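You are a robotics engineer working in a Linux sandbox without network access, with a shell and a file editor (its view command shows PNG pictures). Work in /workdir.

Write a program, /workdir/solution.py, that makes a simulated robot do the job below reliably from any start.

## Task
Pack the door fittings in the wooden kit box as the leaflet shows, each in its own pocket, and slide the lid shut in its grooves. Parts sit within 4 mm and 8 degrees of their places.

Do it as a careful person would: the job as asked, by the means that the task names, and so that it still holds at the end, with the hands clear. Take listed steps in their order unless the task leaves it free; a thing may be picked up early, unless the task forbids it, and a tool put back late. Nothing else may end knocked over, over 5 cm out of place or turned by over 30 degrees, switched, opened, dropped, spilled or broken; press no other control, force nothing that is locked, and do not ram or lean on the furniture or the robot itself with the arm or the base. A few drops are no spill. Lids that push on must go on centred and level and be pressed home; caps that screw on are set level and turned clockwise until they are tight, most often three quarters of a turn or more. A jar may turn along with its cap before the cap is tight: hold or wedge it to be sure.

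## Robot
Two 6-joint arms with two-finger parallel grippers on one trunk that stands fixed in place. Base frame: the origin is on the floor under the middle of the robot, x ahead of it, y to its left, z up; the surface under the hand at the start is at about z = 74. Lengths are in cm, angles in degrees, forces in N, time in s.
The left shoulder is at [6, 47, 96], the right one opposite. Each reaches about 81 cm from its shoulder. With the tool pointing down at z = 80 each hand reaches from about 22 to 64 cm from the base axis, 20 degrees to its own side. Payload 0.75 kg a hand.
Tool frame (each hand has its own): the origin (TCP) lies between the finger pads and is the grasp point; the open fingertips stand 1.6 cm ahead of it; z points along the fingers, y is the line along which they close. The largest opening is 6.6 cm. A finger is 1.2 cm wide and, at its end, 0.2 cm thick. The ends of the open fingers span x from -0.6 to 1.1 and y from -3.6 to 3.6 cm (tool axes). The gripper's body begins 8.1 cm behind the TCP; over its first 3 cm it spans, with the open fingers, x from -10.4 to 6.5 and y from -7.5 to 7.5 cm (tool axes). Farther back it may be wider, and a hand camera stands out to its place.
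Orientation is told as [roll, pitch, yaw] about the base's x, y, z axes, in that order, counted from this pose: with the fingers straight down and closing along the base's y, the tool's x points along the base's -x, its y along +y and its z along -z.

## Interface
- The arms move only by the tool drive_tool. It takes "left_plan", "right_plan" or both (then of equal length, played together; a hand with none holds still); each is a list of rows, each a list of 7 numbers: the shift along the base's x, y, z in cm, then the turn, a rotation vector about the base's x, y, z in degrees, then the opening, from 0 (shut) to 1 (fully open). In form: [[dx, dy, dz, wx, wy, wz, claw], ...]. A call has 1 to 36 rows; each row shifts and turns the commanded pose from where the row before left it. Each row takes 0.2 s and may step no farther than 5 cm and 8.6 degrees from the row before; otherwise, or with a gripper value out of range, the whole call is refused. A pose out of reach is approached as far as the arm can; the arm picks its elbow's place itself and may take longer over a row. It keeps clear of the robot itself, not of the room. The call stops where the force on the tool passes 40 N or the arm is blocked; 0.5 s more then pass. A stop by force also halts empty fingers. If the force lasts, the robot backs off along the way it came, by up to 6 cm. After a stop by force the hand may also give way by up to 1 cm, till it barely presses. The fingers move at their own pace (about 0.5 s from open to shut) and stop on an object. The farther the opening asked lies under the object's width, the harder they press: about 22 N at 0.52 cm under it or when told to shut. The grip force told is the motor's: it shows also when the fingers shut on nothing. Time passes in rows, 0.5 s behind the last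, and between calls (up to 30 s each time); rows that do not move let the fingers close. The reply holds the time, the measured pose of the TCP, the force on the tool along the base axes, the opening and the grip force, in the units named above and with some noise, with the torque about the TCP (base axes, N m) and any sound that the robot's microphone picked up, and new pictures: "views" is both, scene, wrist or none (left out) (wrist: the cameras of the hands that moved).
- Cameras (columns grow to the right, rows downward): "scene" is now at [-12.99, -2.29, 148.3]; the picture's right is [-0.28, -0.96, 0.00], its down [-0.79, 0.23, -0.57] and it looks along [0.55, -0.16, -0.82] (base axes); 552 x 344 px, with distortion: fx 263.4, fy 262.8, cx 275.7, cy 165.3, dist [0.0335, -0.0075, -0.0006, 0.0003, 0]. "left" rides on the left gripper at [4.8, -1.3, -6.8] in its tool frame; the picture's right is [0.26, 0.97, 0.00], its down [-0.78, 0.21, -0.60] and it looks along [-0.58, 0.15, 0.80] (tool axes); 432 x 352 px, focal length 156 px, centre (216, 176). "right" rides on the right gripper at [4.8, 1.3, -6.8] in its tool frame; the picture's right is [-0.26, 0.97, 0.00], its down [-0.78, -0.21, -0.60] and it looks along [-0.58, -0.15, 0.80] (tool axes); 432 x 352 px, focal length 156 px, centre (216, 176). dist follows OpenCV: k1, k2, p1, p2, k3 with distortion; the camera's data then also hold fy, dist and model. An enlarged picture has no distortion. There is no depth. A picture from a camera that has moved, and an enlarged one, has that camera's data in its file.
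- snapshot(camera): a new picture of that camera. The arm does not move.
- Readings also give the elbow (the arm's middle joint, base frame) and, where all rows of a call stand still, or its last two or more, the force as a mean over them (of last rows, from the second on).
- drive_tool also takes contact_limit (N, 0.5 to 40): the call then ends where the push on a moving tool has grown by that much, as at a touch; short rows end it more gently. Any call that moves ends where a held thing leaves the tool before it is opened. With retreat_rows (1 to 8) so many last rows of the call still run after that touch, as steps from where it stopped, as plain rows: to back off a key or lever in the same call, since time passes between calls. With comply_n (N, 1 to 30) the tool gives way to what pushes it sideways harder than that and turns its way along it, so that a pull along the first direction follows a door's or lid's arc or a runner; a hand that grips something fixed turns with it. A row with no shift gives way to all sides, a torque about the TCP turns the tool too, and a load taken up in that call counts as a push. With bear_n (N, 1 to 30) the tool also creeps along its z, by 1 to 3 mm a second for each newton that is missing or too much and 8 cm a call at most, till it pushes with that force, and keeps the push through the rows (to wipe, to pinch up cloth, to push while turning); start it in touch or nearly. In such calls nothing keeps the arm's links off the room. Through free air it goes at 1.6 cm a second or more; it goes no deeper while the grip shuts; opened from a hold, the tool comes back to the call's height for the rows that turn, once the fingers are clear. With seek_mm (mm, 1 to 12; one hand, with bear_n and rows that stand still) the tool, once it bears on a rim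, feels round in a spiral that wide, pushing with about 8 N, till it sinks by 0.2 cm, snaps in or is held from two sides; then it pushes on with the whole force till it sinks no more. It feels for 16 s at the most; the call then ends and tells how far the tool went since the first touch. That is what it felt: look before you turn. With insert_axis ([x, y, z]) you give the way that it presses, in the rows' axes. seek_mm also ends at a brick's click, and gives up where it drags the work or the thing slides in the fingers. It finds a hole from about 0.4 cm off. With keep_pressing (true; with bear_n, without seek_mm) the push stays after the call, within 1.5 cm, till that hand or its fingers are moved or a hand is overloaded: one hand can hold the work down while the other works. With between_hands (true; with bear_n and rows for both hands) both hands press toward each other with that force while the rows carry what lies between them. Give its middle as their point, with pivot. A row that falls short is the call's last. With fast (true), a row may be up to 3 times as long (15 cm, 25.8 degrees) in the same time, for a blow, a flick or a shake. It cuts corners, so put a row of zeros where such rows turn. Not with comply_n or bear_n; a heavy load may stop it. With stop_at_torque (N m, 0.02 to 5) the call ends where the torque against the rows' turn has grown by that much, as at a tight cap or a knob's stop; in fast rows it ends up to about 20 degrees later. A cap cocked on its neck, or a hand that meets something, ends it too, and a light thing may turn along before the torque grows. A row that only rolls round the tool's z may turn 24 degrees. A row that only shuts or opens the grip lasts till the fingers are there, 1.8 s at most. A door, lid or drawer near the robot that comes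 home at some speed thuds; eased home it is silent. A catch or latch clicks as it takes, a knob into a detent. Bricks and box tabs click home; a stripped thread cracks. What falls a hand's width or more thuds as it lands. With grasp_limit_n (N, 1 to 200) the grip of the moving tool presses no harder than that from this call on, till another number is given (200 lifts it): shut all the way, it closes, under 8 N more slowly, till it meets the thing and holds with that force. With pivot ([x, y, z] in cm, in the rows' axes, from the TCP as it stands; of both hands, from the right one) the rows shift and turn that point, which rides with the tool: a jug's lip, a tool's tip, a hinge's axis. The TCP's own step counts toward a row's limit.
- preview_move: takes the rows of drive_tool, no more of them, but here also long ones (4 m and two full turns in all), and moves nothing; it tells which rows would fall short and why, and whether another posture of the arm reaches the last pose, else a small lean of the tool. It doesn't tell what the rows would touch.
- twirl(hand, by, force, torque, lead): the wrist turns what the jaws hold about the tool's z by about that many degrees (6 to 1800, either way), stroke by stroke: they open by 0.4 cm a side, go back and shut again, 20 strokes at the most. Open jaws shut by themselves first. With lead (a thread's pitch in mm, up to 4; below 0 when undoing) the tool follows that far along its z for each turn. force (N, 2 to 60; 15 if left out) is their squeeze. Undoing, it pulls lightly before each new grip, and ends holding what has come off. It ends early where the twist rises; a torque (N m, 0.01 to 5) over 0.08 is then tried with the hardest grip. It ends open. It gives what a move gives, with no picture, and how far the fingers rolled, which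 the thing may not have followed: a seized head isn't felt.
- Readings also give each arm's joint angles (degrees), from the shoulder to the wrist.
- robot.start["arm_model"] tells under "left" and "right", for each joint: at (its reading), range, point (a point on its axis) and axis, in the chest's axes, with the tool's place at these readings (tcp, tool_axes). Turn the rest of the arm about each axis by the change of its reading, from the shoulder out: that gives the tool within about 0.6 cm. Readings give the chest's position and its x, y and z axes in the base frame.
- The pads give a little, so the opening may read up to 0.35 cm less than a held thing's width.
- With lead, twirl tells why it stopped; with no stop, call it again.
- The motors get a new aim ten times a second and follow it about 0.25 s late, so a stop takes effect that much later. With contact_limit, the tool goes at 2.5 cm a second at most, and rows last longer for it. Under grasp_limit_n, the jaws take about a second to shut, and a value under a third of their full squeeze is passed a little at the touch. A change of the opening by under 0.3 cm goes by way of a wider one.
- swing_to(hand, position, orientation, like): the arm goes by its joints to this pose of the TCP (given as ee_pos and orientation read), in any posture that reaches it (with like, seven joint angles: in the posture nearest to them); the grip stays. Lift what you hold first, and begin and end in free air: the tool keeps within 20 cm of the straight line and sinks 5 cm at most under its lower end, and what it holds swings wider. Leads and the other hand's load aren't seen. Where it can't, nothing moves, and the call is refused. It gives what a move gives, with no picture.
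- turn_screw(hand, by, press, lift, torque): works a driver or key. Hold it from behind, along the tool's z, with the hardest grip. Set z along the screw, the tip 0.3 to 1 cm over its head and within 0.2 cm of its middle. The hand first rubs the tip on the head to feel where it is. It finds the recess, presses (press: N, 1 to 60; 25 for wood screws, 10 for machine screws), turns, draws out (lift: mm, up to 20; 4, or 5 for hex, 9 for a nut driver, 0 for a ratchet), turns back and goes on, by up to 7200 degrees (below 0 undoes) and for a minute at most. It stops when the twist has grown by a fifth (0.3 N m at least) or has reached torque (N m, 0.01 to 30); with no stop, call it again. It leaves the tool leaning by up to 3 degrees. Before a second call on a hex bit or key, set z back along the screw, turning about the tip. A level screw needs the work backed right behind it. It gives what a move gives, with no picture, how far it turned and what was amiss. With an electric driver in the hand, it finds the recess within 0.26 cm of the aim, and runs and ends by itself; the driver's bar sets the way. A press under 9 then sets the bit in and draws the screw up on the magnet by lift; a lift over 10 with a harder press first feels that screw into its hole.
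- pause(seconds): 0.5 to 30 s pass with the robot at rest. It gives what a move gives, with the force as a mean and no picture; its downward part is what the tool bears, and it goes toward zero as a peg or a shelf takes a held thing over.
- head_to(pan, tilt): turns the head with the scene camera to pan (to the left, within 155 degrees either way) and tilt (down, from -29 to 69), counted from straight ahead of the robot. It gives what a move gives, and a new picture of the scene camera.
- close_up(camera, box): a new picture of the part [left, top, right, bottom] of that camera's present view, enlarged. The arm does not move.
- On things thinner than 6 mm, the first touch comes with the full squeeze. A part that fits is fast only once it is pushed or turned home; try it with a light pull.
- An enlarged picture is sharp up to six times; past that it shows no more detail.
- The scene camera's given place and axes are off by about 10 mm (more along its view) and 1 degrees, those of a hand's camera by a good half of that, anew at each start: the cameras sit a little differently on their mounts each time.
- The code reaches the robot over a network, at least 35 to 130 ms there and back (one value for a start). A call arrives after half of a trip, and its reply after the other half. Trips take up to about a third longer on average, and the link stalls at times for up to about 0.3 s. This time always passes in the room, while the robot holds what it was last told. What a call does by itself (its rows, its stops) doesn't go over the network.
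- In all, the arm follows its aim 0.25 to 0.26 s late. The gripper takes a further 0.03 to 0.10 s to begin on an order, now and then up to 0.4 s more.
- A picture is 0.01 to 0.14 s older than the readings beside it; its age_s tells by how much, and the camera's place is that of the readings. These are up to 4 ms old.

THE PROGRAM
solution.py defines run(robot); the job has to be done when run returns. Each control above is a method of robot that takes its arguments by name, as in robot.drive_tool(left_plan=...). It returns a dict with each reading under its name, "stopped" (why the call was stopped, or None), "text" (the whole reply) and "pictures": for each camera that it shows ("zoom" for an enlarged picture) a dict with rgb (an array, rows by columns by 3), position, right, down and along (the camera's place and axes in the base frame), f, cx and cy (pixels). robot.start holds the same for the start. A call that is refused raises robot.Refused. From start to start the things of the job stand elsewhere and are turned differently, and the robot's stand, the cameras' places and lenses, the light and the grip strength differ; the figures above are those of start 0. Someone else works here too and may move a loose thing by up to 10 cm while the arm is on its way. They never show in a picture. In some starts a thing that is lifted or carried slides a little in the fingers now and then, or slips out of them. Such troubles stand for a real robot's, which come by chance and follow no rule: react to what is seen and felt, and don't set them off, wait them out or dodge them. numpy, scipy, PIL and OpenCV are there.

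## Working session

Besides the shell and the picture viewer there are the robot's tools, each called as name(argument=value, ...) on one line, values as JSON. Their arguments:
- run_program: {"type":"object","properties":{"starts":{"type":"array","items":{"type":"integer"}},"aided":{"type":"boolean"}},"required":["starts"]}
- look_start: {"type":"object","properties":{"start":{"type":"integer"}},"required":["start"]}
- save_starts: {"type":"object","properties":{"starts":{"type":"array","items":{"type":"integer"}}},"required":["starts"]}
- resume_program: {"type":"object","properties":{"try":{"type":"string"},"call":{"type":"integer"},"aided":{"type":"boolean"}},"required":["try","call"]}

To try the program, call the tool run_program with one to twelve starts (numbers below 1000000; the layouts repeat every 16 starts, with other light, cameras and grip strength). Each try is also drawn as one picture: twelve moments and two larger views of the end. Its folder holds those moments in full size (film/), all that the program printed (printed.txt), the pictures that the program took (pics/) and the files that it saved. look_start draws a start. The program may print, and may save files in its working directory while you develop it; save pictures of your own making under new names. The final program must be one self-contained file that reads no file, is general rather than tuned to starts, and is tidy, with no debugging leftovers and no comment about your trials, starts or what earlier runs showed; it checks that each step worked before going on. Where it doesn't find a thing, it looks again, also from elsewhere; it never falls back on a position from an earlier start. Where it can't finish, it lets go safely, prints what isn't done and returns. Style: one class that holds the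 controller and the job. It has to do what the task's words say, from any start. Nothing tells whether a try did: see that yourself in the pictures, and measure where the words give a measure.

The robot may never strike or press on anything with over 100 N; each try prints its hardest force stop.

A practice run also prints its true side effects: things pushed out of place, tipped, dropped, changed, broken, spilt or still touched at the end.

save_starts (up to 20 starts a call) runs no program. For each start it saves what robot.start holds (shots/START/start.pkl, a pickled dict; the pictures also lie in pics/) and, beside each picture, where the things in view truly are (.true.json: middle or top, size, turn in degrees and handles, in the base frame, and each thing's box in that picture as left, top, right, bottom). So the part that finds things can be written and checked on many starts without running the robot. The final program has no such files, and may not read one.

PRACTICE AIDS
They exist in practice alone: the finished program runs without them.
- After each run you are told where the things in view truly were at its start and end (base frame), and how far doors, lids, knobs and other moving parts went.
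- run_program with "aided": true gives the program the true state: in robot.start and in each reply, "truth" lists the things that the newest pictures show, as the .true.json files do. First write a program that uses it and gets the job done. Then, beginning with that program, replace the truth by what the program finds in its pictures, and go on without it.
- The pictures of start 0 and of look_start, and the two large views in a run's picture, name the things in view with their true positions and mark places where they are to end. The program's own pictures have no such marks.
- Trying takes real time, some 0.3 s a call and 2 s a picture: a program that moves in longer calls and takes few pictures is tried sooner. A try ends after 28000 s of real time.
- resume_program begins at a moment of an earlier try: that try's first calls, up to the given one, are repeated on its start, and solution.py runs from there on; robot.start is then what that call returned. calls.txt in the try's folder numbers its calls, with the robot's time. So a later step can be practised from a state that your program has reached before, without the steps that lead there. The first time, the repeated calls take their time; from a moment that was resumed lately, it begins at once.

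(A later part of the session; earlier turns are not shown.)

```bash
cd /workdir; cat src/h_control.py src/j_handling.py
```

```text
# ---------------------------------------------------------------- the controller and the job

class Trouble(Exception):
    """A step did not go as it should."""


def eased(length, pace):
    """The parts of a way that are done after each row, with a gentle start and a gentler end."""
    done = [0.0]
    while done[-1] < length:
        done.append(done[-1] + min(pace, 0.4 * pace + done[-1], 0.55 * (length - done[-1]) + 0.06 * pace))
    return np.minimum(np.array(done[1:] or [1.0]) / max(length, 1e-9), 1.0)


class KitPacker:
    """Drives the robot through the job."""
    SAFE_Z = TABLE_Z + BOX_TOP + 1.6

    def __init__(self, robot):
        self.robot = robot
        self.left, self.right = self.arms = [Arm(side, robot.start) for side in ('left', 'right')]
        self.calibration = Calibration(self.arms)
        self.whole = self.table = self.clutter = self.picture = None
        self.things, self.missed, self.scene_error = [], [], np.eye(4)

    def only(self, kind):
        for thing in self.things:
            if thing.kind is kind:
                return thing
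        raise Trouble(f'the {kind.name} is not to be seen')

    def other(self, arm):
        return self.right if arm is self.left else self.left

    @property
    def box(self):
        return self.only(BOX)

    @property
    def lid(self):
        return self.only(LID)

    # ------------------------------------------------------------ moving

    def send(self, arm, aims, look=False, **options):
        """Leads the arm's aim through rows of joints. Returns the robot's last reply."""
        rows, poses = [], arm.forward(np.vstack([arm.aim, aims]))
        for here, there in zip(poses, poses[1:]):
            step = gap(there, here)
            parts = int(max(norm(step[:3]) / 4.95, norm(step[3:]) / 8.5)) + 1
            rows += [[*map(float, step / parts), arm.claw]] * parts
        arm.aim = aims[-1]
        for first in range(0, len(rows), 36):
            views = 'wrist' if look and first + 36 >= len(rows) else 'none'
            reply = self.robot.drive_tool(**{arm.side + '_plan': rows[first:first + 36]}, views=views, **options)
            for each in self.arms:
                each.read(reply)
            if reply['stopped']:
                arm.aim = arm.joints + arm.sag(arm.joints)
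                break
        self.picture = reply['pictures'].get(arm.side)
        return reply

    def follow(self, arm, path, free=True, opening=None, **options):
        """Takes the true joints along a path, leading each by its friction.

        Unless the way is free, something may hold the tool back. The jaws go to a new opening first.
        """
        left_at, ways, aims = arm.joints, np.zeros(6), []
        if opening is not None and abs(opening - 6.6 * arm.claw) > 0.05:
            arm.claw, aims = min(opening / 6.6, 1.0), [arm.aim] * 3
        for joints in path - arm.offsets:
            moving = np.abs(joints - left_at) > STILL
            ways = np.where(moving, np.sign(joints - left_at), ways)
            left_at = np.where(moving, joints, left_at)
            aims.append(joints + arm.sag(joints) + ways * arm.play(joints))
        start = arm.joints
        stopped = self.send(arm, np.array(aims), **options)['stopped']
        if stopped:
            raise Trouble(stopped)
        if free:
            arm.reckon_aim(np.where(np.abs(arm.joints - start) > STILL, ways, 0))

    def line(self, arm, goal, pace=3.0, start=None):
        """True joints along the straight way of the tool to a pose."""
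        start = arm.pose if start is None else start
        step = gap(goal, start)
        parts = eased(max(norm(step[:3]), 0.56 * norm(step[3:])), pace)
        return arm.inverse(np.array([arm.raised(nudged(start, part * step), 0) for part in parts]))

    def arc(self, arm, goal, start):
        """True joints along the way on which they all turn evenly and the tool does not dip."""
        ends = arm.inverse(np.array([start, goal]))
        sketch = arm.forward(ends[0] + np.outer(np.linspace(0, 1, 13), ends[1] - ends[0]))
        steps = np.array([gap(b, a) for a, b in zip(sketch, sketch[1:])])
        parts = eased(12 * max(norm(steps[:, :3]).max(), 0.56 * norm(steps[:, 3:]).max()), 4.3)
        poses = arm.forward(ends[0] + np.outer(parts, ends[1] - ends[0]))
        poses[:, 2, 3] = start[2, 3] + parts * (goal[2, 3] - start[2, 3])
        return arm.inverse(np.array([arm.raised(pose, 0) for pose in poses]))

    def aloft(self, arm, pose):
        """A tool pose raised till the hand and its load clear all that stands on the table."""
        height = self.SAFE_Z + (2 if arm.load is not None and not arm.load.kind.small else 0)
        return shifted(pose, UP * max(height - arm.skin(pose)[:, 2].min(), 0))

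    def travel(self, arm, goal, **options):
        """Takes the tool up, over and down to a pose."""
        start, over = self.aloft(arm, arm.pose), self.aloft(arm, goal)
        legs = [self.line(arm, start)] if start[2, 3] > arm.pose[2, 3] + 0.3 else []
        legs.append(self.arc(arm, arm.raised(over, 0), arm.raised(start, 0)))
        if over[2, 3] > goal[2, 3] + 0.01:
            legs.append(self.line(arm, goal, start=over))
        self.follow(arm, np.vstack(legs), **options)

    def settle(self, arm, goal, within):
        """Corrects small misses of a pose, till they are within those given for the tool's axes or it is held up."""
        above = np.inf
        for _ in range(3):
            miss = gap(goal, arm.pose)
            if (np.abs(miss[:3] @ goal[:3, :3]) < within).all() or miss[2] < -0.8:
                return
            if 0.1 < 0.7 * above < -miss[2] or (miss[2] < 0 and arm.force[2] > 13):
                return
            above = -miss[2] if miss[2] < -0.1 else np.inf
            self.follow(arm, self.line(arm, goal, 1.5))

    def set_opening(self, arm, opening):
        """Moves the jaws while the arm pushes in no direction."""
        arm.claw = float(np.clip(opening / 6.6, 0, 1))
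        return self.send(arm, np.array([arm.joints + arm.sag(arm.joints)] * 2))

    def park(self, arm):
        """Takes a hand out of the way, and out of the scene camera's view of the table."""
        place = (20, 48, 106) if arm is self.left else (-4, -86, 103)
        if norm(arm.pose[:3, 3] - place) > 4:
            self.travel(arm, frame(place, tool_axes(heading(place - arm.shoulder))))

    # ------------------------------------------------------------ looking

    def look(self, arm):
        """The hand camera's view, from the picture that came with the last move or from a new one."""
        if self.picture is None:
            self.send(arm, np.array([arm.aim]), look=True)
        picture, self.picture = self.picture, None
        return View(picture, arm.camera)

    def look_closer(self, arm, wide, point, zoom):
        """An enlarged picture around a point of a wide view."""
        half = wide.size / (2 * zoom)
        middle = np.clip(wide.project(point), half, wide.size - half)
        box = [int(round(edge)) for edge in np.r_[middle - half, middle + half]]
        return View(self.robot.close_up(camera=arm.side, box=box)['pictures']['zoom'], wide.pose)

    def backdrop(self, arm, thing, correction=np.eye(4)):
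        """The shapes and poses of all that may hide a thing from a hand camera, or stand behind it."""
        scene = [(other.kind.shape, correction @ other.pose) for other in self.things
                 if other is not thing and other is not arm.load and norm(other.place - thing.place) < 26]
        if arm.load not in (None, thing):
            scene.append((arm.load.kind.shape, arm.pose @ arm.held))
        return scene + [(fingers_shape(arm.opening), arm.pose)]

    def calibrate(self):
        """Shows the box and the lid to all cameras, the hands' from several sides, to learn the robot's errors."""
        overview = self.survey(parts=False)
        marks = [(thing, self.calibration.mark(thing.pose)) for thing in (self.box, self.lid)]
        rough, sighted = {thing: thing.pose for thing, _ in marks}, []
        for arm in self.arms:
            bearing, good = heading(self.lid.place - arm.shoulder), 0
            for ahead, aside, z, turn, lean in ((0, 10, 94, 0, 10), (6, 10, 89, 35, 15), (2, 12, 88, -55, 0),
                                                (4, 10, 87, -125, -10), (-3, 12, 86, 115, 10),
                                                (6, 6, 88, 5, 32), (2, 8, 85, 45, -15)):
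                goal = frame((self.lid.place[0] + ahead, aside * arm.sign, z),
                             tool_axes(bearing + arm.sign * turn, lean))
                self.travel(arm, arm.raised(self.aloft(arm, goal), 0), opening=6.6, look=True)
                view, doubt = self.look(arm), (1.0, 0.7, 0.5, 0.3)[min(good, 3)]
                for thing, mark in marks:
                    spread = spread_about(arm.pose, thing.pose, doubt * np.repeat([1.2, 2.5], 3))
                    fit = Fit([view], thing.kind.shape, thing.pose, spread, self.backdrop(arm, thing))
                    if fit.share > 0.6 and fit.found > 100:
                        self.calibration.add(arm, mark, fit)
                        sighted.append(thing)
                        good += 1
                if good:
                    self.calibration.solve()
                    for thing, mark in marks:
                        thing.pose = self.calibration.place(mark)
            if good < 5:
                raise Trouble(f'the {arm.side} camera does not find the box and the lid')
            view = View(view.picture, arm.camera)
            close = self.look_closer(arm, view, arm.pose[:3, 3], 2)
            fit = Fit([view, close], fingers_shape(arm.opening), arm.pose,
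                      spread_about(arm.pose, arm.pose, (0.1, 0.1, 0.15, 0.5, 0.5, 1.0)))
            if fit.share > 0.5:
                self.calibration.add_fingers(arm, fit)
                self.calibration.solve()
            self.park(arm)
        for thing, mark in marks:
            thing.pose = self.calibration.place(mark)
        self.align(overview, [(thing, pose) for thing, pose in rough.items() if sighted.count(thing) > 2])
        self.survey()

    # ------------------------------------------------------------ planning

    def ground(self, thing, middle, half=20.0):
        """The heights round a place, leaving one thing out."""
        others = [other for other in self.things if other is not thing and norm(other.place - middle) < half + 25]
        return Ground(others, self.clutter, middle, half)

    def site(self, thing, poses, grip=None, fussy=1.0, half=20.0):
        """What it would cost to hold a thing at these poses: with any grip, or with one arm's present one."""
        kind, poses = thing.kind, np.array(poses)
        ground = self.ground(thing, poses[:, :3, 3].mean(0), half)
        if grip is None:
            return Site(self.arms, poses[:, None] @ kind.turns, kind.grips, kind.widths, ground, fussy)
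        return Site([grip], poses[:, None] @ kind.turns, inv(grip.held)[None], np.array([grip.opening]), ground, fussy)

    def elbow_room(self, thing, barred=(), margin=0.0):
        """A chart of the distances from all but one thing, with a margin round the known ones; below zero within."""
        taken = np.zeros(self.clutter.values.shape, np.uint8)
        for outline in [other.corners for other in self.things if other is not thing] + list(barred):
            cells = np.round((outline[:, 1::-1] - self.clutter.low[::-1]) / self.clutter.cell).astype(np.int32)
            cv2.fillConvexPoly(taken, cv2.convexHull(cells), 1)
        taken = grown(taken, margin / self.clutter.cell) | (self.clutter.values > TABLE_Z + 1)
        return self.clutter.with_values(self.clutter.cell * (ndimage.distance_transform_edt(~taken)
                                                             - ndimage.distance_transform_edt(taken)))

    def inland(self):
        """A chart of the distances from the table's edge."""
        return self.table.with_values(self.table.cell * ndimage.distance_transform_edt(self.table.values))

    def stages(self, thing, barred=(), grip=None):
        """Places on the table where a part can be put down, near either arm or between the two."""
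        room, spots = np.minimum(self.elbow_room(thing, barred).values, self.inland().values), self.table.spots()
        enough = (room > thing.kind.radius + 1.2) & (spots[..., 1] > -50)
        spots, room = spots[enough], room[enough]
        left, right = (norm(spots - arm.shoulder[:2]) for arm in self.arms)
        base = 0.1 * norm(spots - thing.place[:2]) + 2.5 * np.maximum(thing.kind.radius + 4.5 - room, 0)
        chosen = []
        for demerit in (np.abs(left - 45), np.abs(right - 45), np.maximum(left, right),
                        np.maximum(left - 6, right + 6), np.maximum(left + 6, right - 6)) * 2:
            demerit = demerit + base + sum(1000 * (norm(spots - spot) < 6) for spot in chosen)
            if len(spots) and demerit.min() < 500:
                chosen.append(spots[demerit.argmin()])
        kind = thing.kind
        present = max(kind.rests, key=lambda rest: ((rest @ kind.turns)[:, 2, :3] @ thing.pose[2, :3]).max())
        rests = [kind.rests[0]] + ([] if present is kind.rests[0] else [present])
        return [self.site(thing, [flat(x, y, TABLE_Z, yaw) @ rest for rest in rests
                                  for yaw in range(0, 360, 360 if kind.axis == 2 and rest[2, 2] == 1 else 30)], grip)
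                for x, y in chosen]

    def plan(self, thing, end, stages=()):
        """The best move. As a last resort the jaws come down askew, and turn the part as they shut."""
        kind, ground = thing.kind, self.ground(thing, thing.place)
        for skew in (0,) if kind.axis == 2 or not stages else (0, 15, -15, 30, -30):
            poses = nudged(thing.pose, np.r_[np.zeros(5), skew]) @ kind.turns
            start = Site(self.arms, poses[None], kind.grips, kind.widths + abs(skew) / 12, ground)
            move = Move(self.arms, kind, start, end, stages)
            move.cost += abs(skew) / 3
            if skew == 0 or move.cost < best.cost:
                best = move
            if best.cost < 20:
                break
        return best

    # ------------------------------------------------------------ handling

    def rested(self, kind, seen):
        """The pose of a thing as it must lie on the table, from one seen with a camera's small errors."""
        for rest in kind.rests:
            for up in (rest @ kind.turns)[:, 2, :3]:
                upright = seen[:3, :3] @ up
                if angle_between(upright, UP) < 3 and abs(seen[2, 3] - TABLE_Z - rest[2, 3]) < 0.45:
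                    return frame((*seen[:2, 3], TABLE_Z + rest[2, 3]),
                                 rot(np.degrees(np.cross(upright, UP))) @ seen[:3, :3])
        return seen

    def sight(self, arm, thing, wide, doubt=1.0, closely=True):
        """Finds a thing in the hand camera's view near where it is thought to be. Returns the pose seen."""
        kind = thing.kind
        closely &= kind.small
        view = self.look_closer(arm, wide, thing.place, 2.2 if kind is SCREW else 3) if closely else wide
        turn = 0.01 if len(kind.yaws(thing.pose, 15)) == 1 else 5 if kind.small else 1
        tilt = 2.5 if kind.small and thing.corners[:, 2].min() > TABLE_Z + 0.3 else 0.5
        spread = spread_about(frame(thing.place), thing.pose,
                              (0.5 * doubt, 0.5 * doubt, 0.15 + 0.1 * tilt, tilt, tilt, turn * doubt))
        guesses = [thing.pose]
        if closely and kind in (SCREW, STOP):
            back = thing.pose[:3, 0] * [1, 1, 0] * (kind is STOP)
            guesses.append(nudged(thing.pose, np.r_[-back, 0, 0, 180]))
        fit = max((Fit([view], kind.shape, guess, spread, self.backdrop(arm, thing)) for guess in guesses),
                  key=lambda fit: fit.share)
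        if fit.share < 0.45 or fit.found < 25:
            raise Trouble(f'the {kind.name} is not where it was')
        seen = kind.levelled(fit.pose)
        thing.pose = self.rested(kind, seen)
        return seen

    @contextlib.contextmanager
    def or_missing(self, thing):
        """If the steps within fail, the thing has to be looked for anew."""
        try:
            yield
        except Trouble:
            self.miss(thing, thing.place)
            raise

    def miss(self, thing, place):
        self.things.remove(thing)
        self.missed.append((thing.kind, place))

    def sight_neighbours(self, arm, thing, wide):
        """Corrects the poses of the things that the fingers will come near."""
        for other in self.things:
            if (other is not thing and other.seat is None and thing.kind.small
                    and norm(other.place - thing.place) < other.kind.radius + 5.5):
                with contextlib.suppress(Trouble):
                    self.sight(arm, other, wide, closely=False)

    def lookout(self, arm, thing, tool):
        """The pose above a grip from which the open hand sees the thing without touching anything."""
        ground = self.ground(None, thing.place)
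        tool = shifted(tool, UP * max(ground.lift(carry(tool, hand_at(6.6))) + 1.2, 4.0))
        return arm.raised(tool, 0)

    def take(self, thing, end, stages=()):
        """Looks at a thing from close by and grips it so that it can go on to the end. Returns the move."""
        move, seen, arm = self.plan(thing, end, stages), None, None
        for _ in range(4):
            if not np.isfinite(move.cost):
                raise Trouble(f'there is no way to grip the {thing.kind.name}')
            tool = move.start @ move.grip
            if arm is move.arm and norm(gap(tool, arm.pose)[3:]) < 32 and norm(gap(tool, arm.pose)[:2]) < 3:
                break
            arm = move.arm
            self.park(self.other(arm))
            self.travel(arm, self.lookout(arm, thing, tool), opening=6.6, look=True)
            wide = self.look(arm)
            with self.or_missing(thing):
                seen = self.sight(arm, thing, wide)
            self.sight_neighbours(arm, thing, wide)
            move = self.plan(thing, end, stages)
        else:
            raise Trouble(f'no steady view of the {thing.kind.name}')
        seen = seen @ inv(thing.pose) @ move.start
        with self.or_missing(thing):
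            self.grip(arm, thing, seen, move)
        return move

    def grip(self, arm, thing, seen, move):
        """Lowers the hand round a thing at the pose seen and shuts it."""
        tool = seen @ move.grip
        spare = move.opening - move.width
        above = shifted(tool, UP * (arm.pose[2, 3] - tool[2, 3]))
        path = np.vstack([self.line(arm, above, 2.0), self.line(arm, tool, 1.5, above)])
        self.follow(arm, path, opening=move.opening)
        self.settle(arm, tool, (0.3, 0.3 * spare, 0.17))
        if arm.pose[2, 3] > tool[2, 3] + 0.45:
            raise Trouble(f'the fingers do not get round the {thing.kind.name}')
        self.set_opening(arm, 0)
        if not -0.45 < arm.opening - move.width < 0.3:
            raise Trouble(f'the fingers missed the {thing.kind.name}')
        planned = inv(move.grip)
        arm.load, arm.width = thing, arm.opening
        arm.held = nudged(planned, gap(inv(arm.pose) @ seen, planned) * [1, 0, 1, 0, 1, 0])

    def check_grip(self, arm, wide):
        """Measures how the part lies in the fingers."""
        thing = arm.load
        guess, pinch = arm.pose @ arm.held, arm.pose @ frame(PINCH)
        thing.pose = guess
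        view = self.look_closer(arm, wide, thing.place, 1.6 if thing.kind is SCREW else 2.5)
        for sizes, enough in (((0.15, 0.04, 0.15, 0.7, 3, 1), 0.6), ((0.7, 0.05, 0.7, 1, 15, 2), 0.45)):
            fit = Fit([view], thing.kind.shape, guess, spread_about(pinch, guess, sizes), self.backdrop(arm, thing))
            if fit.share > enough:
                arm.held = inv(arm.pose) @ fit.pose
                return True
        return False

    def let_go(self, arm):
        """Opens the jaws a little and lifts the hand clear of what it held."""
        thing, arm.load = arm.load, None
        thing.pose = arm.pose @ arm.held
        self.set_opening(arm, arm.opening + SLACK + 0.15)
        self.follow(arm, self.line(arm, self.aloft(arm, arm.pose)), look=True)

    def set_down(self, arm, goal):
        """Carries the load to a pose on the table and leaves it there."""
        thing = arm.load
        self.travel(arm, self.aloft(arm, goal @ inv(arm.held)), look=thing.kind.small)
        if thing.kind.small:
            self.check_grip(arm, self.look(arm))
        tool = goal @ inv(arm.held)
        self.follow(arm, self.line(arm, shifted(tool, -0.25 * UP), 2.0), free=False)
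        if arm.pose[2, 3] > tool[2, 3] + 0.1:
            self.follow(arm, self.line(arm, shifted(tool, -0.5 * UP), 1.0), free=False)
        self.let_go(arm)
        thing.pose = self.rested(thing.kind, thing.pose)

    def free_hand(self, arm):
        """After a mishap: puts down what the hand still holds, and lifts it clear."""
        thing = arm.load
        if thing is not None and arm.opening < 0.5 * arm.width:
            arm.load = None
            self.miss(thing, arm.pose[:3, 3])
        elif thing is not None and thing.kind is BOX:
            self.let_go(arm)
        elif thing is not None:
            self.follow(arm, self.line(arm, self.aloft(arm, arm.pose)))
            thing.pose = arm.pose @ arm.held
            sites = (self.stages(thing, grip=arm) if thing.kind.small else
                     [self.site(thing, [self.lid_spot()], arm, half=32)])
            site = min(sites, key=lambda site: site.costs.min())
            self.set_down(arm, site.pose(0, site.costs[0, :, 0].argmin(), 0))
        elif arm.claw == 0:
            self.set_opening(arm, arm.opening + SLACK)
        self.follow(arm, self.line(arm, self.aloft(arm, arm.pose)))

    def recover(self):
        """Frees the hands and takes stock anew, first where something has gone missing."""
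        for arm in self.arms:
            self.free_hand(arm)
        while self.missed:
            kind, place = self.missed.pop()
            if kind.small:
                self.search(kind, [place])
        self.survey(any_way_up=True)

    def persist(self, step, *details):
        """Does a step, and after each mishap recovers and does it again."""
        for attempt in range(8):
            try:
                if attempt:
                    self.recover()
                return step(*details)
            except Trouble as trouble:
                last = trouble
        raise last
```

```bash
cd /workdir; cat src/k_job.py exp/e6.py exp/dev.py; cat src/f_planning.py
```

```text
    # ------------------------------------------------------------ making room

    def station(self, x):
        """Where the box should stand at a distance from the robot, the parts in its way, and the ground it sweeps."""
        box, best = self.box, None
        yaw = 90 * np.sign(yaw_of(box.pose))
        for y in box.place[1] + np.arange(-14.0, 14.1):
            goal = flat(x, y, TABLE_Z, yaw)
            swept = np.vstack([carry(pose, block(-15, 15, -9.4, 9.4, 0, 1)) for pose in (box.pose, goal)])
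            hull = cv2.convexHull(swept[:, :2].astype(np.float32))
            gaps = {thing: -max(cv2.pointPolygonTest(hull, tuple(corner), True) for corner in thing.corners[:, :2].tolist())
                    for thing in self.things if thing.kind not in (BOX, LID) and thing.seat is None}
            blockers = [thing for thing in gaps if gaps[thing] < (0.6 if thing.kind.small else -0.5)]
            best_y = -8 if x > 42 else -2 * np.sign(yaw)
            cost = ((y - best_y) ** 2 / 16 + sum(np.clip(2 - room, 0, 1.5) for room in gaps.values())
                    + sum(3 if thing.kind.small else 100 for thing in blockers))
            if best is None or cost < best[0]:
                best = cost, goal, [thing for thing in blockers if thing.kind.small], swept
        return best[1:]

    def near_station(self):
        """The station at which both arms reach into the box."""
        xs = np.arange(10, 60, 0.25)
        return self.station(max(xs[self.inland().at(np.c_[xs, 0 * xs + self.box.place[1]]) > 8.5][0], 35.0))

    def lid_spot(self):
        """The pose in which the lid lies best on the free front of the table, away from the box and the parts."""
        room, inland = self.elbow_room(self.lid, margin=1.5), self.inland()
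        board = np.stack(np.meshgrid(np.linspace(-14.3, 14.3, 21), np.linspace(-8.8, 8.8, 13), 0), -1).reshape(-1, 3)
        middles = np.stack(np.meshgrid(np.arange(20, 44, 0.5), np.arange(-92, -40, 0.5), TABLE_Z), -1).reshape(-1, 3)
        middles = middles[(inland.at(middles) > 2.2) & (norm(middles - self.right.shoulder) < 54)]
        spots = []
        for yaw in range(-120, -59, 3):
            gaps = room.at(middles[:, None] + carry(flat(0, 0, 0, yaw), board)).min(1)
            merit = np.minimum(gaps, 0.6 + 0.1 * gaps) + 0.35 * np.minimum(inland.at(middles), 5) - abs(yaw + 90) / 150
            spots.append((merit.max(), flat(*middles[merit.argmax()], yaw)))
        return max(spots, key=lambda spot: spot[0])[1]

    def set_lid_aside(self):
        """Takes the lid out of the way of the box."""
        if self.lid.place[1] > -42:
            move = self.take(self.lid, self.site(self.lid, [self.lid_spot()], half=32))
            self.set_down(move.arm, move.goal)

    def shift_box(self, goal):
        """Slides the box over the table by its nearer wall."""
        arm = self.take(self.box, self.site(self.box, [goal], half=32)).arm
        self.follow(arm, self.line(arm, shifted(goal @ inv(arm.held), 0.1 * UP), 1.5), free=False)
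        self.let_go(arm)
        self.move_box(self.box.pose)
        self.find_box(arm, self.look(arm), 3)
        if norm(self.box.place - goal[:3, 3]) > 2.5:
            raise Trouble('the box did not come along')

    def draw_box(self):
        """Clears a way for the box and draws it within reach of both arms."""
        for _ in range(6):
            goal, blockers, swept = self.near_station()
            if not blockers:
                break
            thing = blockers[0]
            move = self.take(thing, min(self.stages(thing, [swept]), key=lambda end: self.plan(thing, end).cost))
            self.set_down(move.arm, move.goal)
        if norm(self.box.place - goal[:3, 3]) > 2.5:
            self.shift_box(goal)
        self.survey()

    # ------------------------------------------------------------ packing

    def find_box(self, arm, wide, doubt=1.0):
        """The box as a hand's camera sees it."""
        seen = self.sight(arm, self.box, wide, doubt)
        self.move_box(seen)
        return seen

    def bring_over(self, arm, seat, goal):
        """Holds the load just above its pocket. Returns the tool's pose for the part seated."""
        thing = arm.load
        self.travel(arm, self.aloft(arm, goal @ inv(arm.held)), look=True)
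        wide = self.look(arm)
        seen = self.find_box(arm, wide)
        self.check_grip(arm, wide)
        site = self.site(thing, [self.box.pose @ seat], arm)
        if not np.isfinite(site.costs.min()):
            raise Trouble(f'the {thing.kind.name} lies badly in the fingers')
        own = inv(self.box.pose) @ site.pose(0, 0, 0)
        depth = FOAM_TOP - carry(seat, thing.kind.shape.corners)[:, 2].min()
        low = shifted(seen @ own @ inv(arm.held), UP * (depth + 0.6))
        above = arm.raised(shifted(low, UP * (arm.pose[2, 3] - low[2, 3])), 0)
        self.follow(arm, np.vstack([self.line(arm, above, 2.0), self.line(arm, low, 1.5, above)]), look=True)
        wide = self.look(arm)
        seen = self.find_box(arm, wide, 0.3)
        self.check_grip(arm, wide)
        return seen @ own @ inv(arm.held), depth

    def insert(self, arm, tool, depth):
        raise NotImplementedError

    def inspect(self, arm, thing, seat, wide, seen):
        """Measures how a part lies in the box, and takes note of whether it is in its seat."""
        kind, correction = thing.kind, seen @ inv(self.box.pose)
        guess = seen @ seat
        view = self.look_closer(arm, wide, guess[:3, 3], 2.2 if kind is SCREW else 3)
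        spread = spread_about(guess, guess, (0.2, 0.2, 0.3, 4, 0.01 if kind.axis == 1 else 4, 0.01 if kind.axis == 2 else 3))
        fit = Fit([view], kind.shape, guess, spread, self.backdrop(arm, thing, correction))
        thing.seat, thing.pose = None, inv(correction) @ fit.pose
        if fit.share < 0.45:
            self.miss(thing, thing.place)
            raise Trouble(f'the {kind.name} is not in its pocket')
        step = gap(fit.pose, guess)
        if norm(step[:3]) < 0.3 and norm(step[3:]) < 6:
            thing.seat, thing.pose = seat, self.box.pose @ seat

    def next_part(self, kind, end):
        """The part of a kind to be packed next: one that lies astray in the box, or else the handiest."""
        if not any(thing.kind is kind and thing.seat is None for thing in self.things):
            self.search(kind)
        loose = [thing for thing in self.things if thing.kind is kind and thing.seat is None]
        if not loose:
            raise Trouble(f'a {kind.name} is not to be found')
        astray = [thing for thing in loose if (np.abs(carry(inv(self.box.pose), thing.place)[:2]) < (14, 8.5)).all()]
        return min(astray or loose, key=lambda thing: self.plan(thing, end).cost)

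    def pack(self, kind, seat):
        """Puts one part in its pocket."""
        for _ in range(8):
            if any(thing.seat is seat for thing in self.things):
                return
            end = self.site(Thing(kind, seat), [self.box.pose @ seat], fussy=2.0)
            thing = self.next_part(kind, end)
            end = self.site(thing, [self.box.pose @ seat], fussy=2.0)
            stages = self.stages(thing) if self.plan(thing, end).cost > 1.5 * Move.REGRIP else ()
            move = self.take(thing, end, stages)
            arm = move.arm
            if move.final:
                self.insert(arm, *self.bring_over(arm, seat, move.goal))
                self.let_go(arm)
                wide = self.look(arm)
                self.inspect(arm, thing, seat, wide, self.find_box(arm, wide, 0.5))
            else:
                self.set_down(arm, move.goal)
        raise Trouble(f'the {kind.name} does not go into its pocket')
def insert(self,arm,tool,depth):
    checkpoint(self,'insert',arm.side,tool,depth); mode=CFG.get('mode',0)
    rel=lambda:gap(arm.pose,tool)
    say('  hover',rel())
    above=shifted(tool,UP*(depth+.3))
    self.follow(arm,np.vstack([self.line(arm,above,1.0),self.line(arm,shifted(tool,max(depth-.6,-.1)*UP),.5,above)]),free=False); say('  land',rel(),arm.force,'depth',round(depth,2))
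    for i in range(3):
        if rel()[2]<.2: break
        if rel()[2]<depth-.3:
            self.follow(arm,self.line(arm,shifted(tool,-.15*UP),.5),free=False); say('  push',rel(),arm.force); continue
        r=self.send(arm,np.array([arm.aim]*2),bear_n=6,seek_mm=3,insert_axis=[0,0,-1]); say('  seek',rel(),r['text'][:260].replace('\n',' '))
        arm.aim=arm.joints+arm.sag(arm.joints)
KitPacker.insert=insert
def main(R):
    k=KitPacker(R); first=0
    if CFG.get('ck'): first=resume(k)[1]
    else:
        k.persist(k.calibrate); say('cal',k.calibration.errors,k.box.place,k.lid.place,gap(k.scene_error,np.eye(4))); report(k); checkpoint(k,'lid',-2)
        first=-2
    if first<-1: k.persist(k.set_lid_aside); checkpoint(k,'draw',-1)
    if first<0: k.persist(k.draw_box); report(k)
    for i,(kind,seat) in list(enumerate(SEATS))[max(first,0):]:
        checkpoint(k,'pack',i); k.persist(k.pack,kind,seat)
    for a in k.arms: k.park(a)
    checkpoint(k,'lid',14); k.overview()
import sys, pickle, time, json, os, io, traceback
np.set_printoptions(suppress=True,precision=2,linewidth=190)
CFG=json.load(open('/workdir/dev.json'))
OUT=open('out.txt','w'); os.makedirs('dbg',exist_ok=True)
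class Rec:
    def __init__(s,robot): s.r=robot; s.start=robot.start; s.Refused=robot.Refused; s.log=[]; s.n=0; s.last=robot.start; s.truth=robot.start.get('truth')
    def __getattr__(s,n):
        f=getattr(s.r,n)
        def g(**kw):
            r=f(**kw); s.n+=1; s.log.append((s.n,n,kw,{k:v for k,v in r.items() if k!='pictures'}))
            if 'left_ee_pos' in r: s.last=r
            if r.get('truth'): s.truth=r['truth']
            if r['stopped']: say('  STOP',r['stopped'])
            return r
        return g
R=None
def say(*a): print(f"[{R.n} {R.last['t']:.0f}]",*a,file=OUT); OUT.flush()
KINDS=[BOX,LID,RACK,SCREW,GUIDE,DISC,STOP,WAX,SPACER]
class PK(pickle.Pickler):
    def persistent_id(s,o):
        if isinstance(o,Kind): return ('k',KINDS.index(o))
        if isinstance(o,type) and globals().get(o.__name__) is o and o.__module__==__name__: return ('c',o.__name__)
class UP_(pickle.Unpickler):
    def persistent_load(s,p): return KINDS[p[1]] if p[0]=='k' else globals()[p[1]]
def small(v): return dict({k:x for k,x in v.picture.items() if k!='rgb'},rgb=np.clip(v.rgb+.5,0,255).astype(np.uint8)),v.pose
_Fit=Fit; FITS=[0]
class Fit(_Fit):
    def __init__(s,views,shape,guess,spread,others=(),**kw):
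        t0=time.process_time(); super().__init__(views,shape,guess,spread,others,**kw); FITS[0]+=1
        name=lambda sh:next((KINDS.index(k) for k in KINDS if k.shape is sh),None)
        n=name(shape); s.tag=f"{R.n:03d}_{FITS[0]:03d}_{'fingers' if n is None else KINDS[n].name.split()[-1]}"
        if CFG.get('fits',1) and tuple(views[0].size)==views[0].picture['rgb'].shape[1::-1] and views[0].size[0]<600 and sys._getframe(1).f_code.co_name!='fitted':
            op=lambda sh:2*sh.pieces[0].corners[:,1].min()
            pickle.dump(([small(v) for v in views],n if n is not None else float(op(shape)),guess,s.spread,[(name(sh) if name(sh) is not None else float(op(sh)),p) for sh,p in others],s.pose),open(f'dbg/{s.tag}.pkl','wb'))
            say('    fit',s.tag,f'{s.share:.2f}',s.found,gap(s.pose,guess))
def kind_of(t): return ([x for x in KINDS if x.name in t['name']]+[None])[0]
def slim(w):
    w=copy.copy(w); w.view=w.rgb=None; w.scene=[]; w.points=np.float32(w.points); w.values=np.uint8(w.values); w.light=None; return w
def checkpoint(k,*extra):
    PK(open(f'dbg/ck{R.n}.pkl','wb')).dump(({a:(slim(b) if a=='whole' else b) for a,b in k.__dict__.items() if a not in('robot','picture')},extra)); say('CK',R.n,*[e for e in extra if isinstance(e,(str,int))])
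def traced(name,show=None):
    f=getattr(KitPacker,name)
    def g(self,*a,**kw):
        r=f(self,*a,**kw)
        if show: say('  '+name,show(self,r,*a))
        return r
    setattr(KitPacker,name,g)
tilt=lambda T:int(angle_between(T[:3,2],-UP))
traced('grip',lambda s,r,arm,th,seen,m:f"{th.kind.name} at {th.place} {arm.side} cost {m.cost:.1f} tilt {tilt(arm.pose)} final {m.final} op {m.opening:.1f}->{arm.opening} held-plan {gap(arm.held,inv(m.grip))}")
traced('settle',lambda s,r,arm,goal,*a:f"miss(tool) {gap(goal,arm.pose)[:3]@goal[:3,:3]} {gap(goal,arm.pose)[3:]}")
_ov=KitPacker.overview
def _overview(self,*a):
    v=_ov(self,*a); p,pose=small(v); cv2.imwrite(f'dbg/over{R.n}.png',p.pop('rgb')[:,:,::-1]); pickle.dump((p,pose),open(f'dbg/over{R.n}.pkl','wb')); return v
KitPacker.overview=_overview
def true_of(k,thing):
    T=[t for t in (R.truth or []) if kind_of(t) is thing.kind]
    return min(T,key=lambda t:norm(np.array(t['centre'])-thing.place)) if T else None
def report(k):
    o=[]
    for th in k.things:
        t=true_of(k,th)
        if t and th.seat is None:
            e=norm((th.place-t['centre'])[:2]); o.append(f"{th.kind.name.split()[-1]}:{e:.1f}"+(str(th.place) if e>1.5 else ''))
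    say('stock',' '.join(o),'lacking',[(x.name,k.lacking(x)) for x in KINDS if k.lacking(x)])
def told_true(s,r,arm,th,seat,*a):
    t=true_of(s,th); bx=true_of(s,s.box); o=f"{th.kind.name} seated {th.seat is not None}"
    if t and bx: o+=f" TRUE {carry(inv(flat(*bx['centre'][:2],74,bx['yaw'])),t['centre'])-seat[:3,3]} yaw {wrap(t['yaw']-bx['yaw']):.0f} tilt {t['tilt']}"
    return o
traced('inspect',told_true)
traced('lid_spot',lambda s,r:f"{r[:2,3]} {yaw_of(r):.0f} inland {s.inland().at(r[:3,3]):.1f} room {s.elbow_room(s.lid).at(carry(r,LID.shape.corners)).min():.1f}")
traced('set_down',lambda s,r,arm,goal:f"{goal[:3,3]} {yaw_of(goal):.0f}")
traced('search',lambda s,r,kind,*a:f"{kind.name} lacking {s.lacking(kind)}")
_T=Trouble
class Trouble(_T):
    def __init__(s,m):
        super().__init__(m); say('TROUBLE',m,'in',[f.name for f in traceback.extract_stack()[-5:-1]])
def resume(k):
    d,extra=UP_(open(CFG['ck'],'rb')).load(); k.__dict__.update(d); R.n=int(CFG['ck'].split('ck')[-1][:-4]); return extra
def run(robot):
    global R
    R=Rec(robot); t0=time.time()
    try: main(R)
    except BaseException: say(traceback.format_exc()[-900:]); print('EXC',traceback.format_exc()[-150:])
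    finally: pickle.dump(R.log,open('dbg/log.pkl','wb')); say('END real',round(time.time()-t0),'cpu',round(time.process_time()))


# ---------------------------------------------------------------- planning

class Chart:
    """Values on a grid of the table; rows run along x and columns along y."""

    def __init__(self, low, high, cell, value):
        self.low, self.cell = np.array(low, float), cell
        self.values = np.full(np.ceil((np.array(high) - self.low) / cell).astype(int), value, np.float32)

    def cells(self, points):
        cells = ((np.asarray(points)[..., :2] - self.low) / self.cell).astype(int)
        return tuple(np.clip(cells[..., k], 0, self.values.shape[k] - 1) for k in (0, 1))

    def at(self, points):
        return self.values[self.cells(points)]

    def with_values(self, values):
        chart = Chart(self.low, self.low, self.cell, 0)
        chart.values = values
        return chart

    def spots(self):
        return self.low + self.cell * (np.moveaxis(np.indices(self.values.shape), 0, -1) + 0.5)


class Ground(Chart):
    """The heights of all that stands round a place, to tell how much room a hand would have."""
    MARGINS = np.array([0.1, 0.25, 0.45, 0.7, 1.1])

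    def __init__(self, things, clutter, middle, half=20.0, cell=0.1):
        super().__init__(middle[:2] - half, middle[:2] + half, cell, 0)
        spots = self.spots()
        self.values[:] = clutter.at(spots)
        for thing in things:
            for piece in thing.kind.shape.pieces:
                rows, columns = self.cells(carry(thing.pose, piece.corners))
                part = np.s_[rows.min():rows.max() + 1, columns.min():columns.max() + 1]
                tops = piece.tops(thing.pose, spots[part].reshape(-1, 2))
                self.values[part] = np.maximum(self.values[part], tops.reshape(spots[part].shape[:2]))
        self.grown = [cv2.dilate(self.values, cv2.getStructuringElement(cv2.MORPH_ELLIPSE, (size, size)))
                      for size in 2 * np.round(self.MARGINS / cell).astype(int) + 1]

    def room(self, tools, openings):
        """The margin that the hand keeps at each of many poses; zero where it would hit something."""
        points = hand_at(openings) @ tools[:, :3, :3].transpose(0, 2, 1) + tools[:, None, :3, 3]
        cells, room = self.cells(points), np.zeros(len(tools))
        for margin, heights in zip(self.MARGINS, self.grown):
            room[(points[..., 2] > heights[cells] - 0.2).all(1)] = margin
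        return room

    def lift(self, points):
        """How far points must rise to clear everything below and beside them."""
        return (self.grown[-1][self.cells(points)] - points[:, 2]).max()


class Site:
    """Places where a thing may be, and what each grip would cost there with each arm.

    poses holds one row for each place, of poses that all count as the same.
    """

    def __init__(self, arms, poses, grips, widths, ground, fussy=1.0):
        tools = poses[:, :, None] @ grips
        tilt = np.degrees(np.arccos(np.clip(-tools[..., 2, 2], -1, 1)))
        roll = np.degrees(np.arcsin(np.abs(tools[..., 2, 1])))
        usable = (tilt < 62) & (roll < 38)
        strains = np.full((len(arms),) + usable.shape, np.inf)
        strains[:, usable] = [arm.strain(tools[usable]) for arm in arms]
        usable &= strains.min(0) < 1
        rooms = np.zeros(usable.shape)
        rooms[usable] = ground.room(tools[usable], np.broadcast_to(widths, usable.shape)[usable] + SLACK)
        alike = np.array([np.einsum('...ij,ij', tools[..., :3, :3], arm.pose[:3, :3]) for arm in arms])
        costs = (4 * strains ** 2 + 0.2 * (3 - alike) + fussy * (tilt / 25) ** 2 + (roll / 18) ** 2
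                 + 0.6 / np.maximum(rooms, 0.01) - 0.5)
        costs[(strains >= 1) | (rooms == 0)] = np.inf
        self.poses, self.widths, self.rooms = poses, widths, rooms
        self.choices, self.costs = costs.argmin(2), costs.min(2)

    def pose(self, arm, place, grip):
        return self.poses[place, self.choices[arm, place, grip]]

    def room(self, arm, place, grip):
        return self.rooms[place, self.choices[arm, place, grip], grip]


class Move:
    """The first leg of the cheapest way from a start to an end, by way of stages where a thing is gripped anew."""
    REGRIP = 7.0

    def __init__(self, arms, kind, start, end, stages=()):
        sites = [end] + list(stages)
        costs = np.concatenate([site.costs for site in sites], 1)
        places = [(site, place) for site in sites for place in range(len(site.poses))]
        staged = np.array([site is not end for site, _ in places])
        onward = np.where(staged, np.inf, 0.0)
        for _ in range(4 if stages else 0):
            by_grip = (costs + onward[:, None]).min(1, keepdims=True) + kind.costs
            onward = np.where(staged, (costs + by_grip).min((0, 2)) + self.REGRIP, 0.0)
        total = start.costs + kind.costs + costs + onward[:, None]
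        arm, place, grip = np.unravel_index(total.argmin(), total.shape)
        site, place = places[place]
        self.cost, self.arm, self.final = total.min(), arms[arm], site is end
        self.grip, self.width = kind.grips[grip], kind.widths[grip]
        self.start, self.goal = start.pose(arm, 0, grip), site.pose(arm, place, grip)
        spare = start.room(arm, 0, grip) * (0.4 if abs((self.start @ self.grip)[2, 1]) > 0.1 else 1.0)
        self.opening = min(start.widths[grip] + SLACK + spare, 6.6)
```

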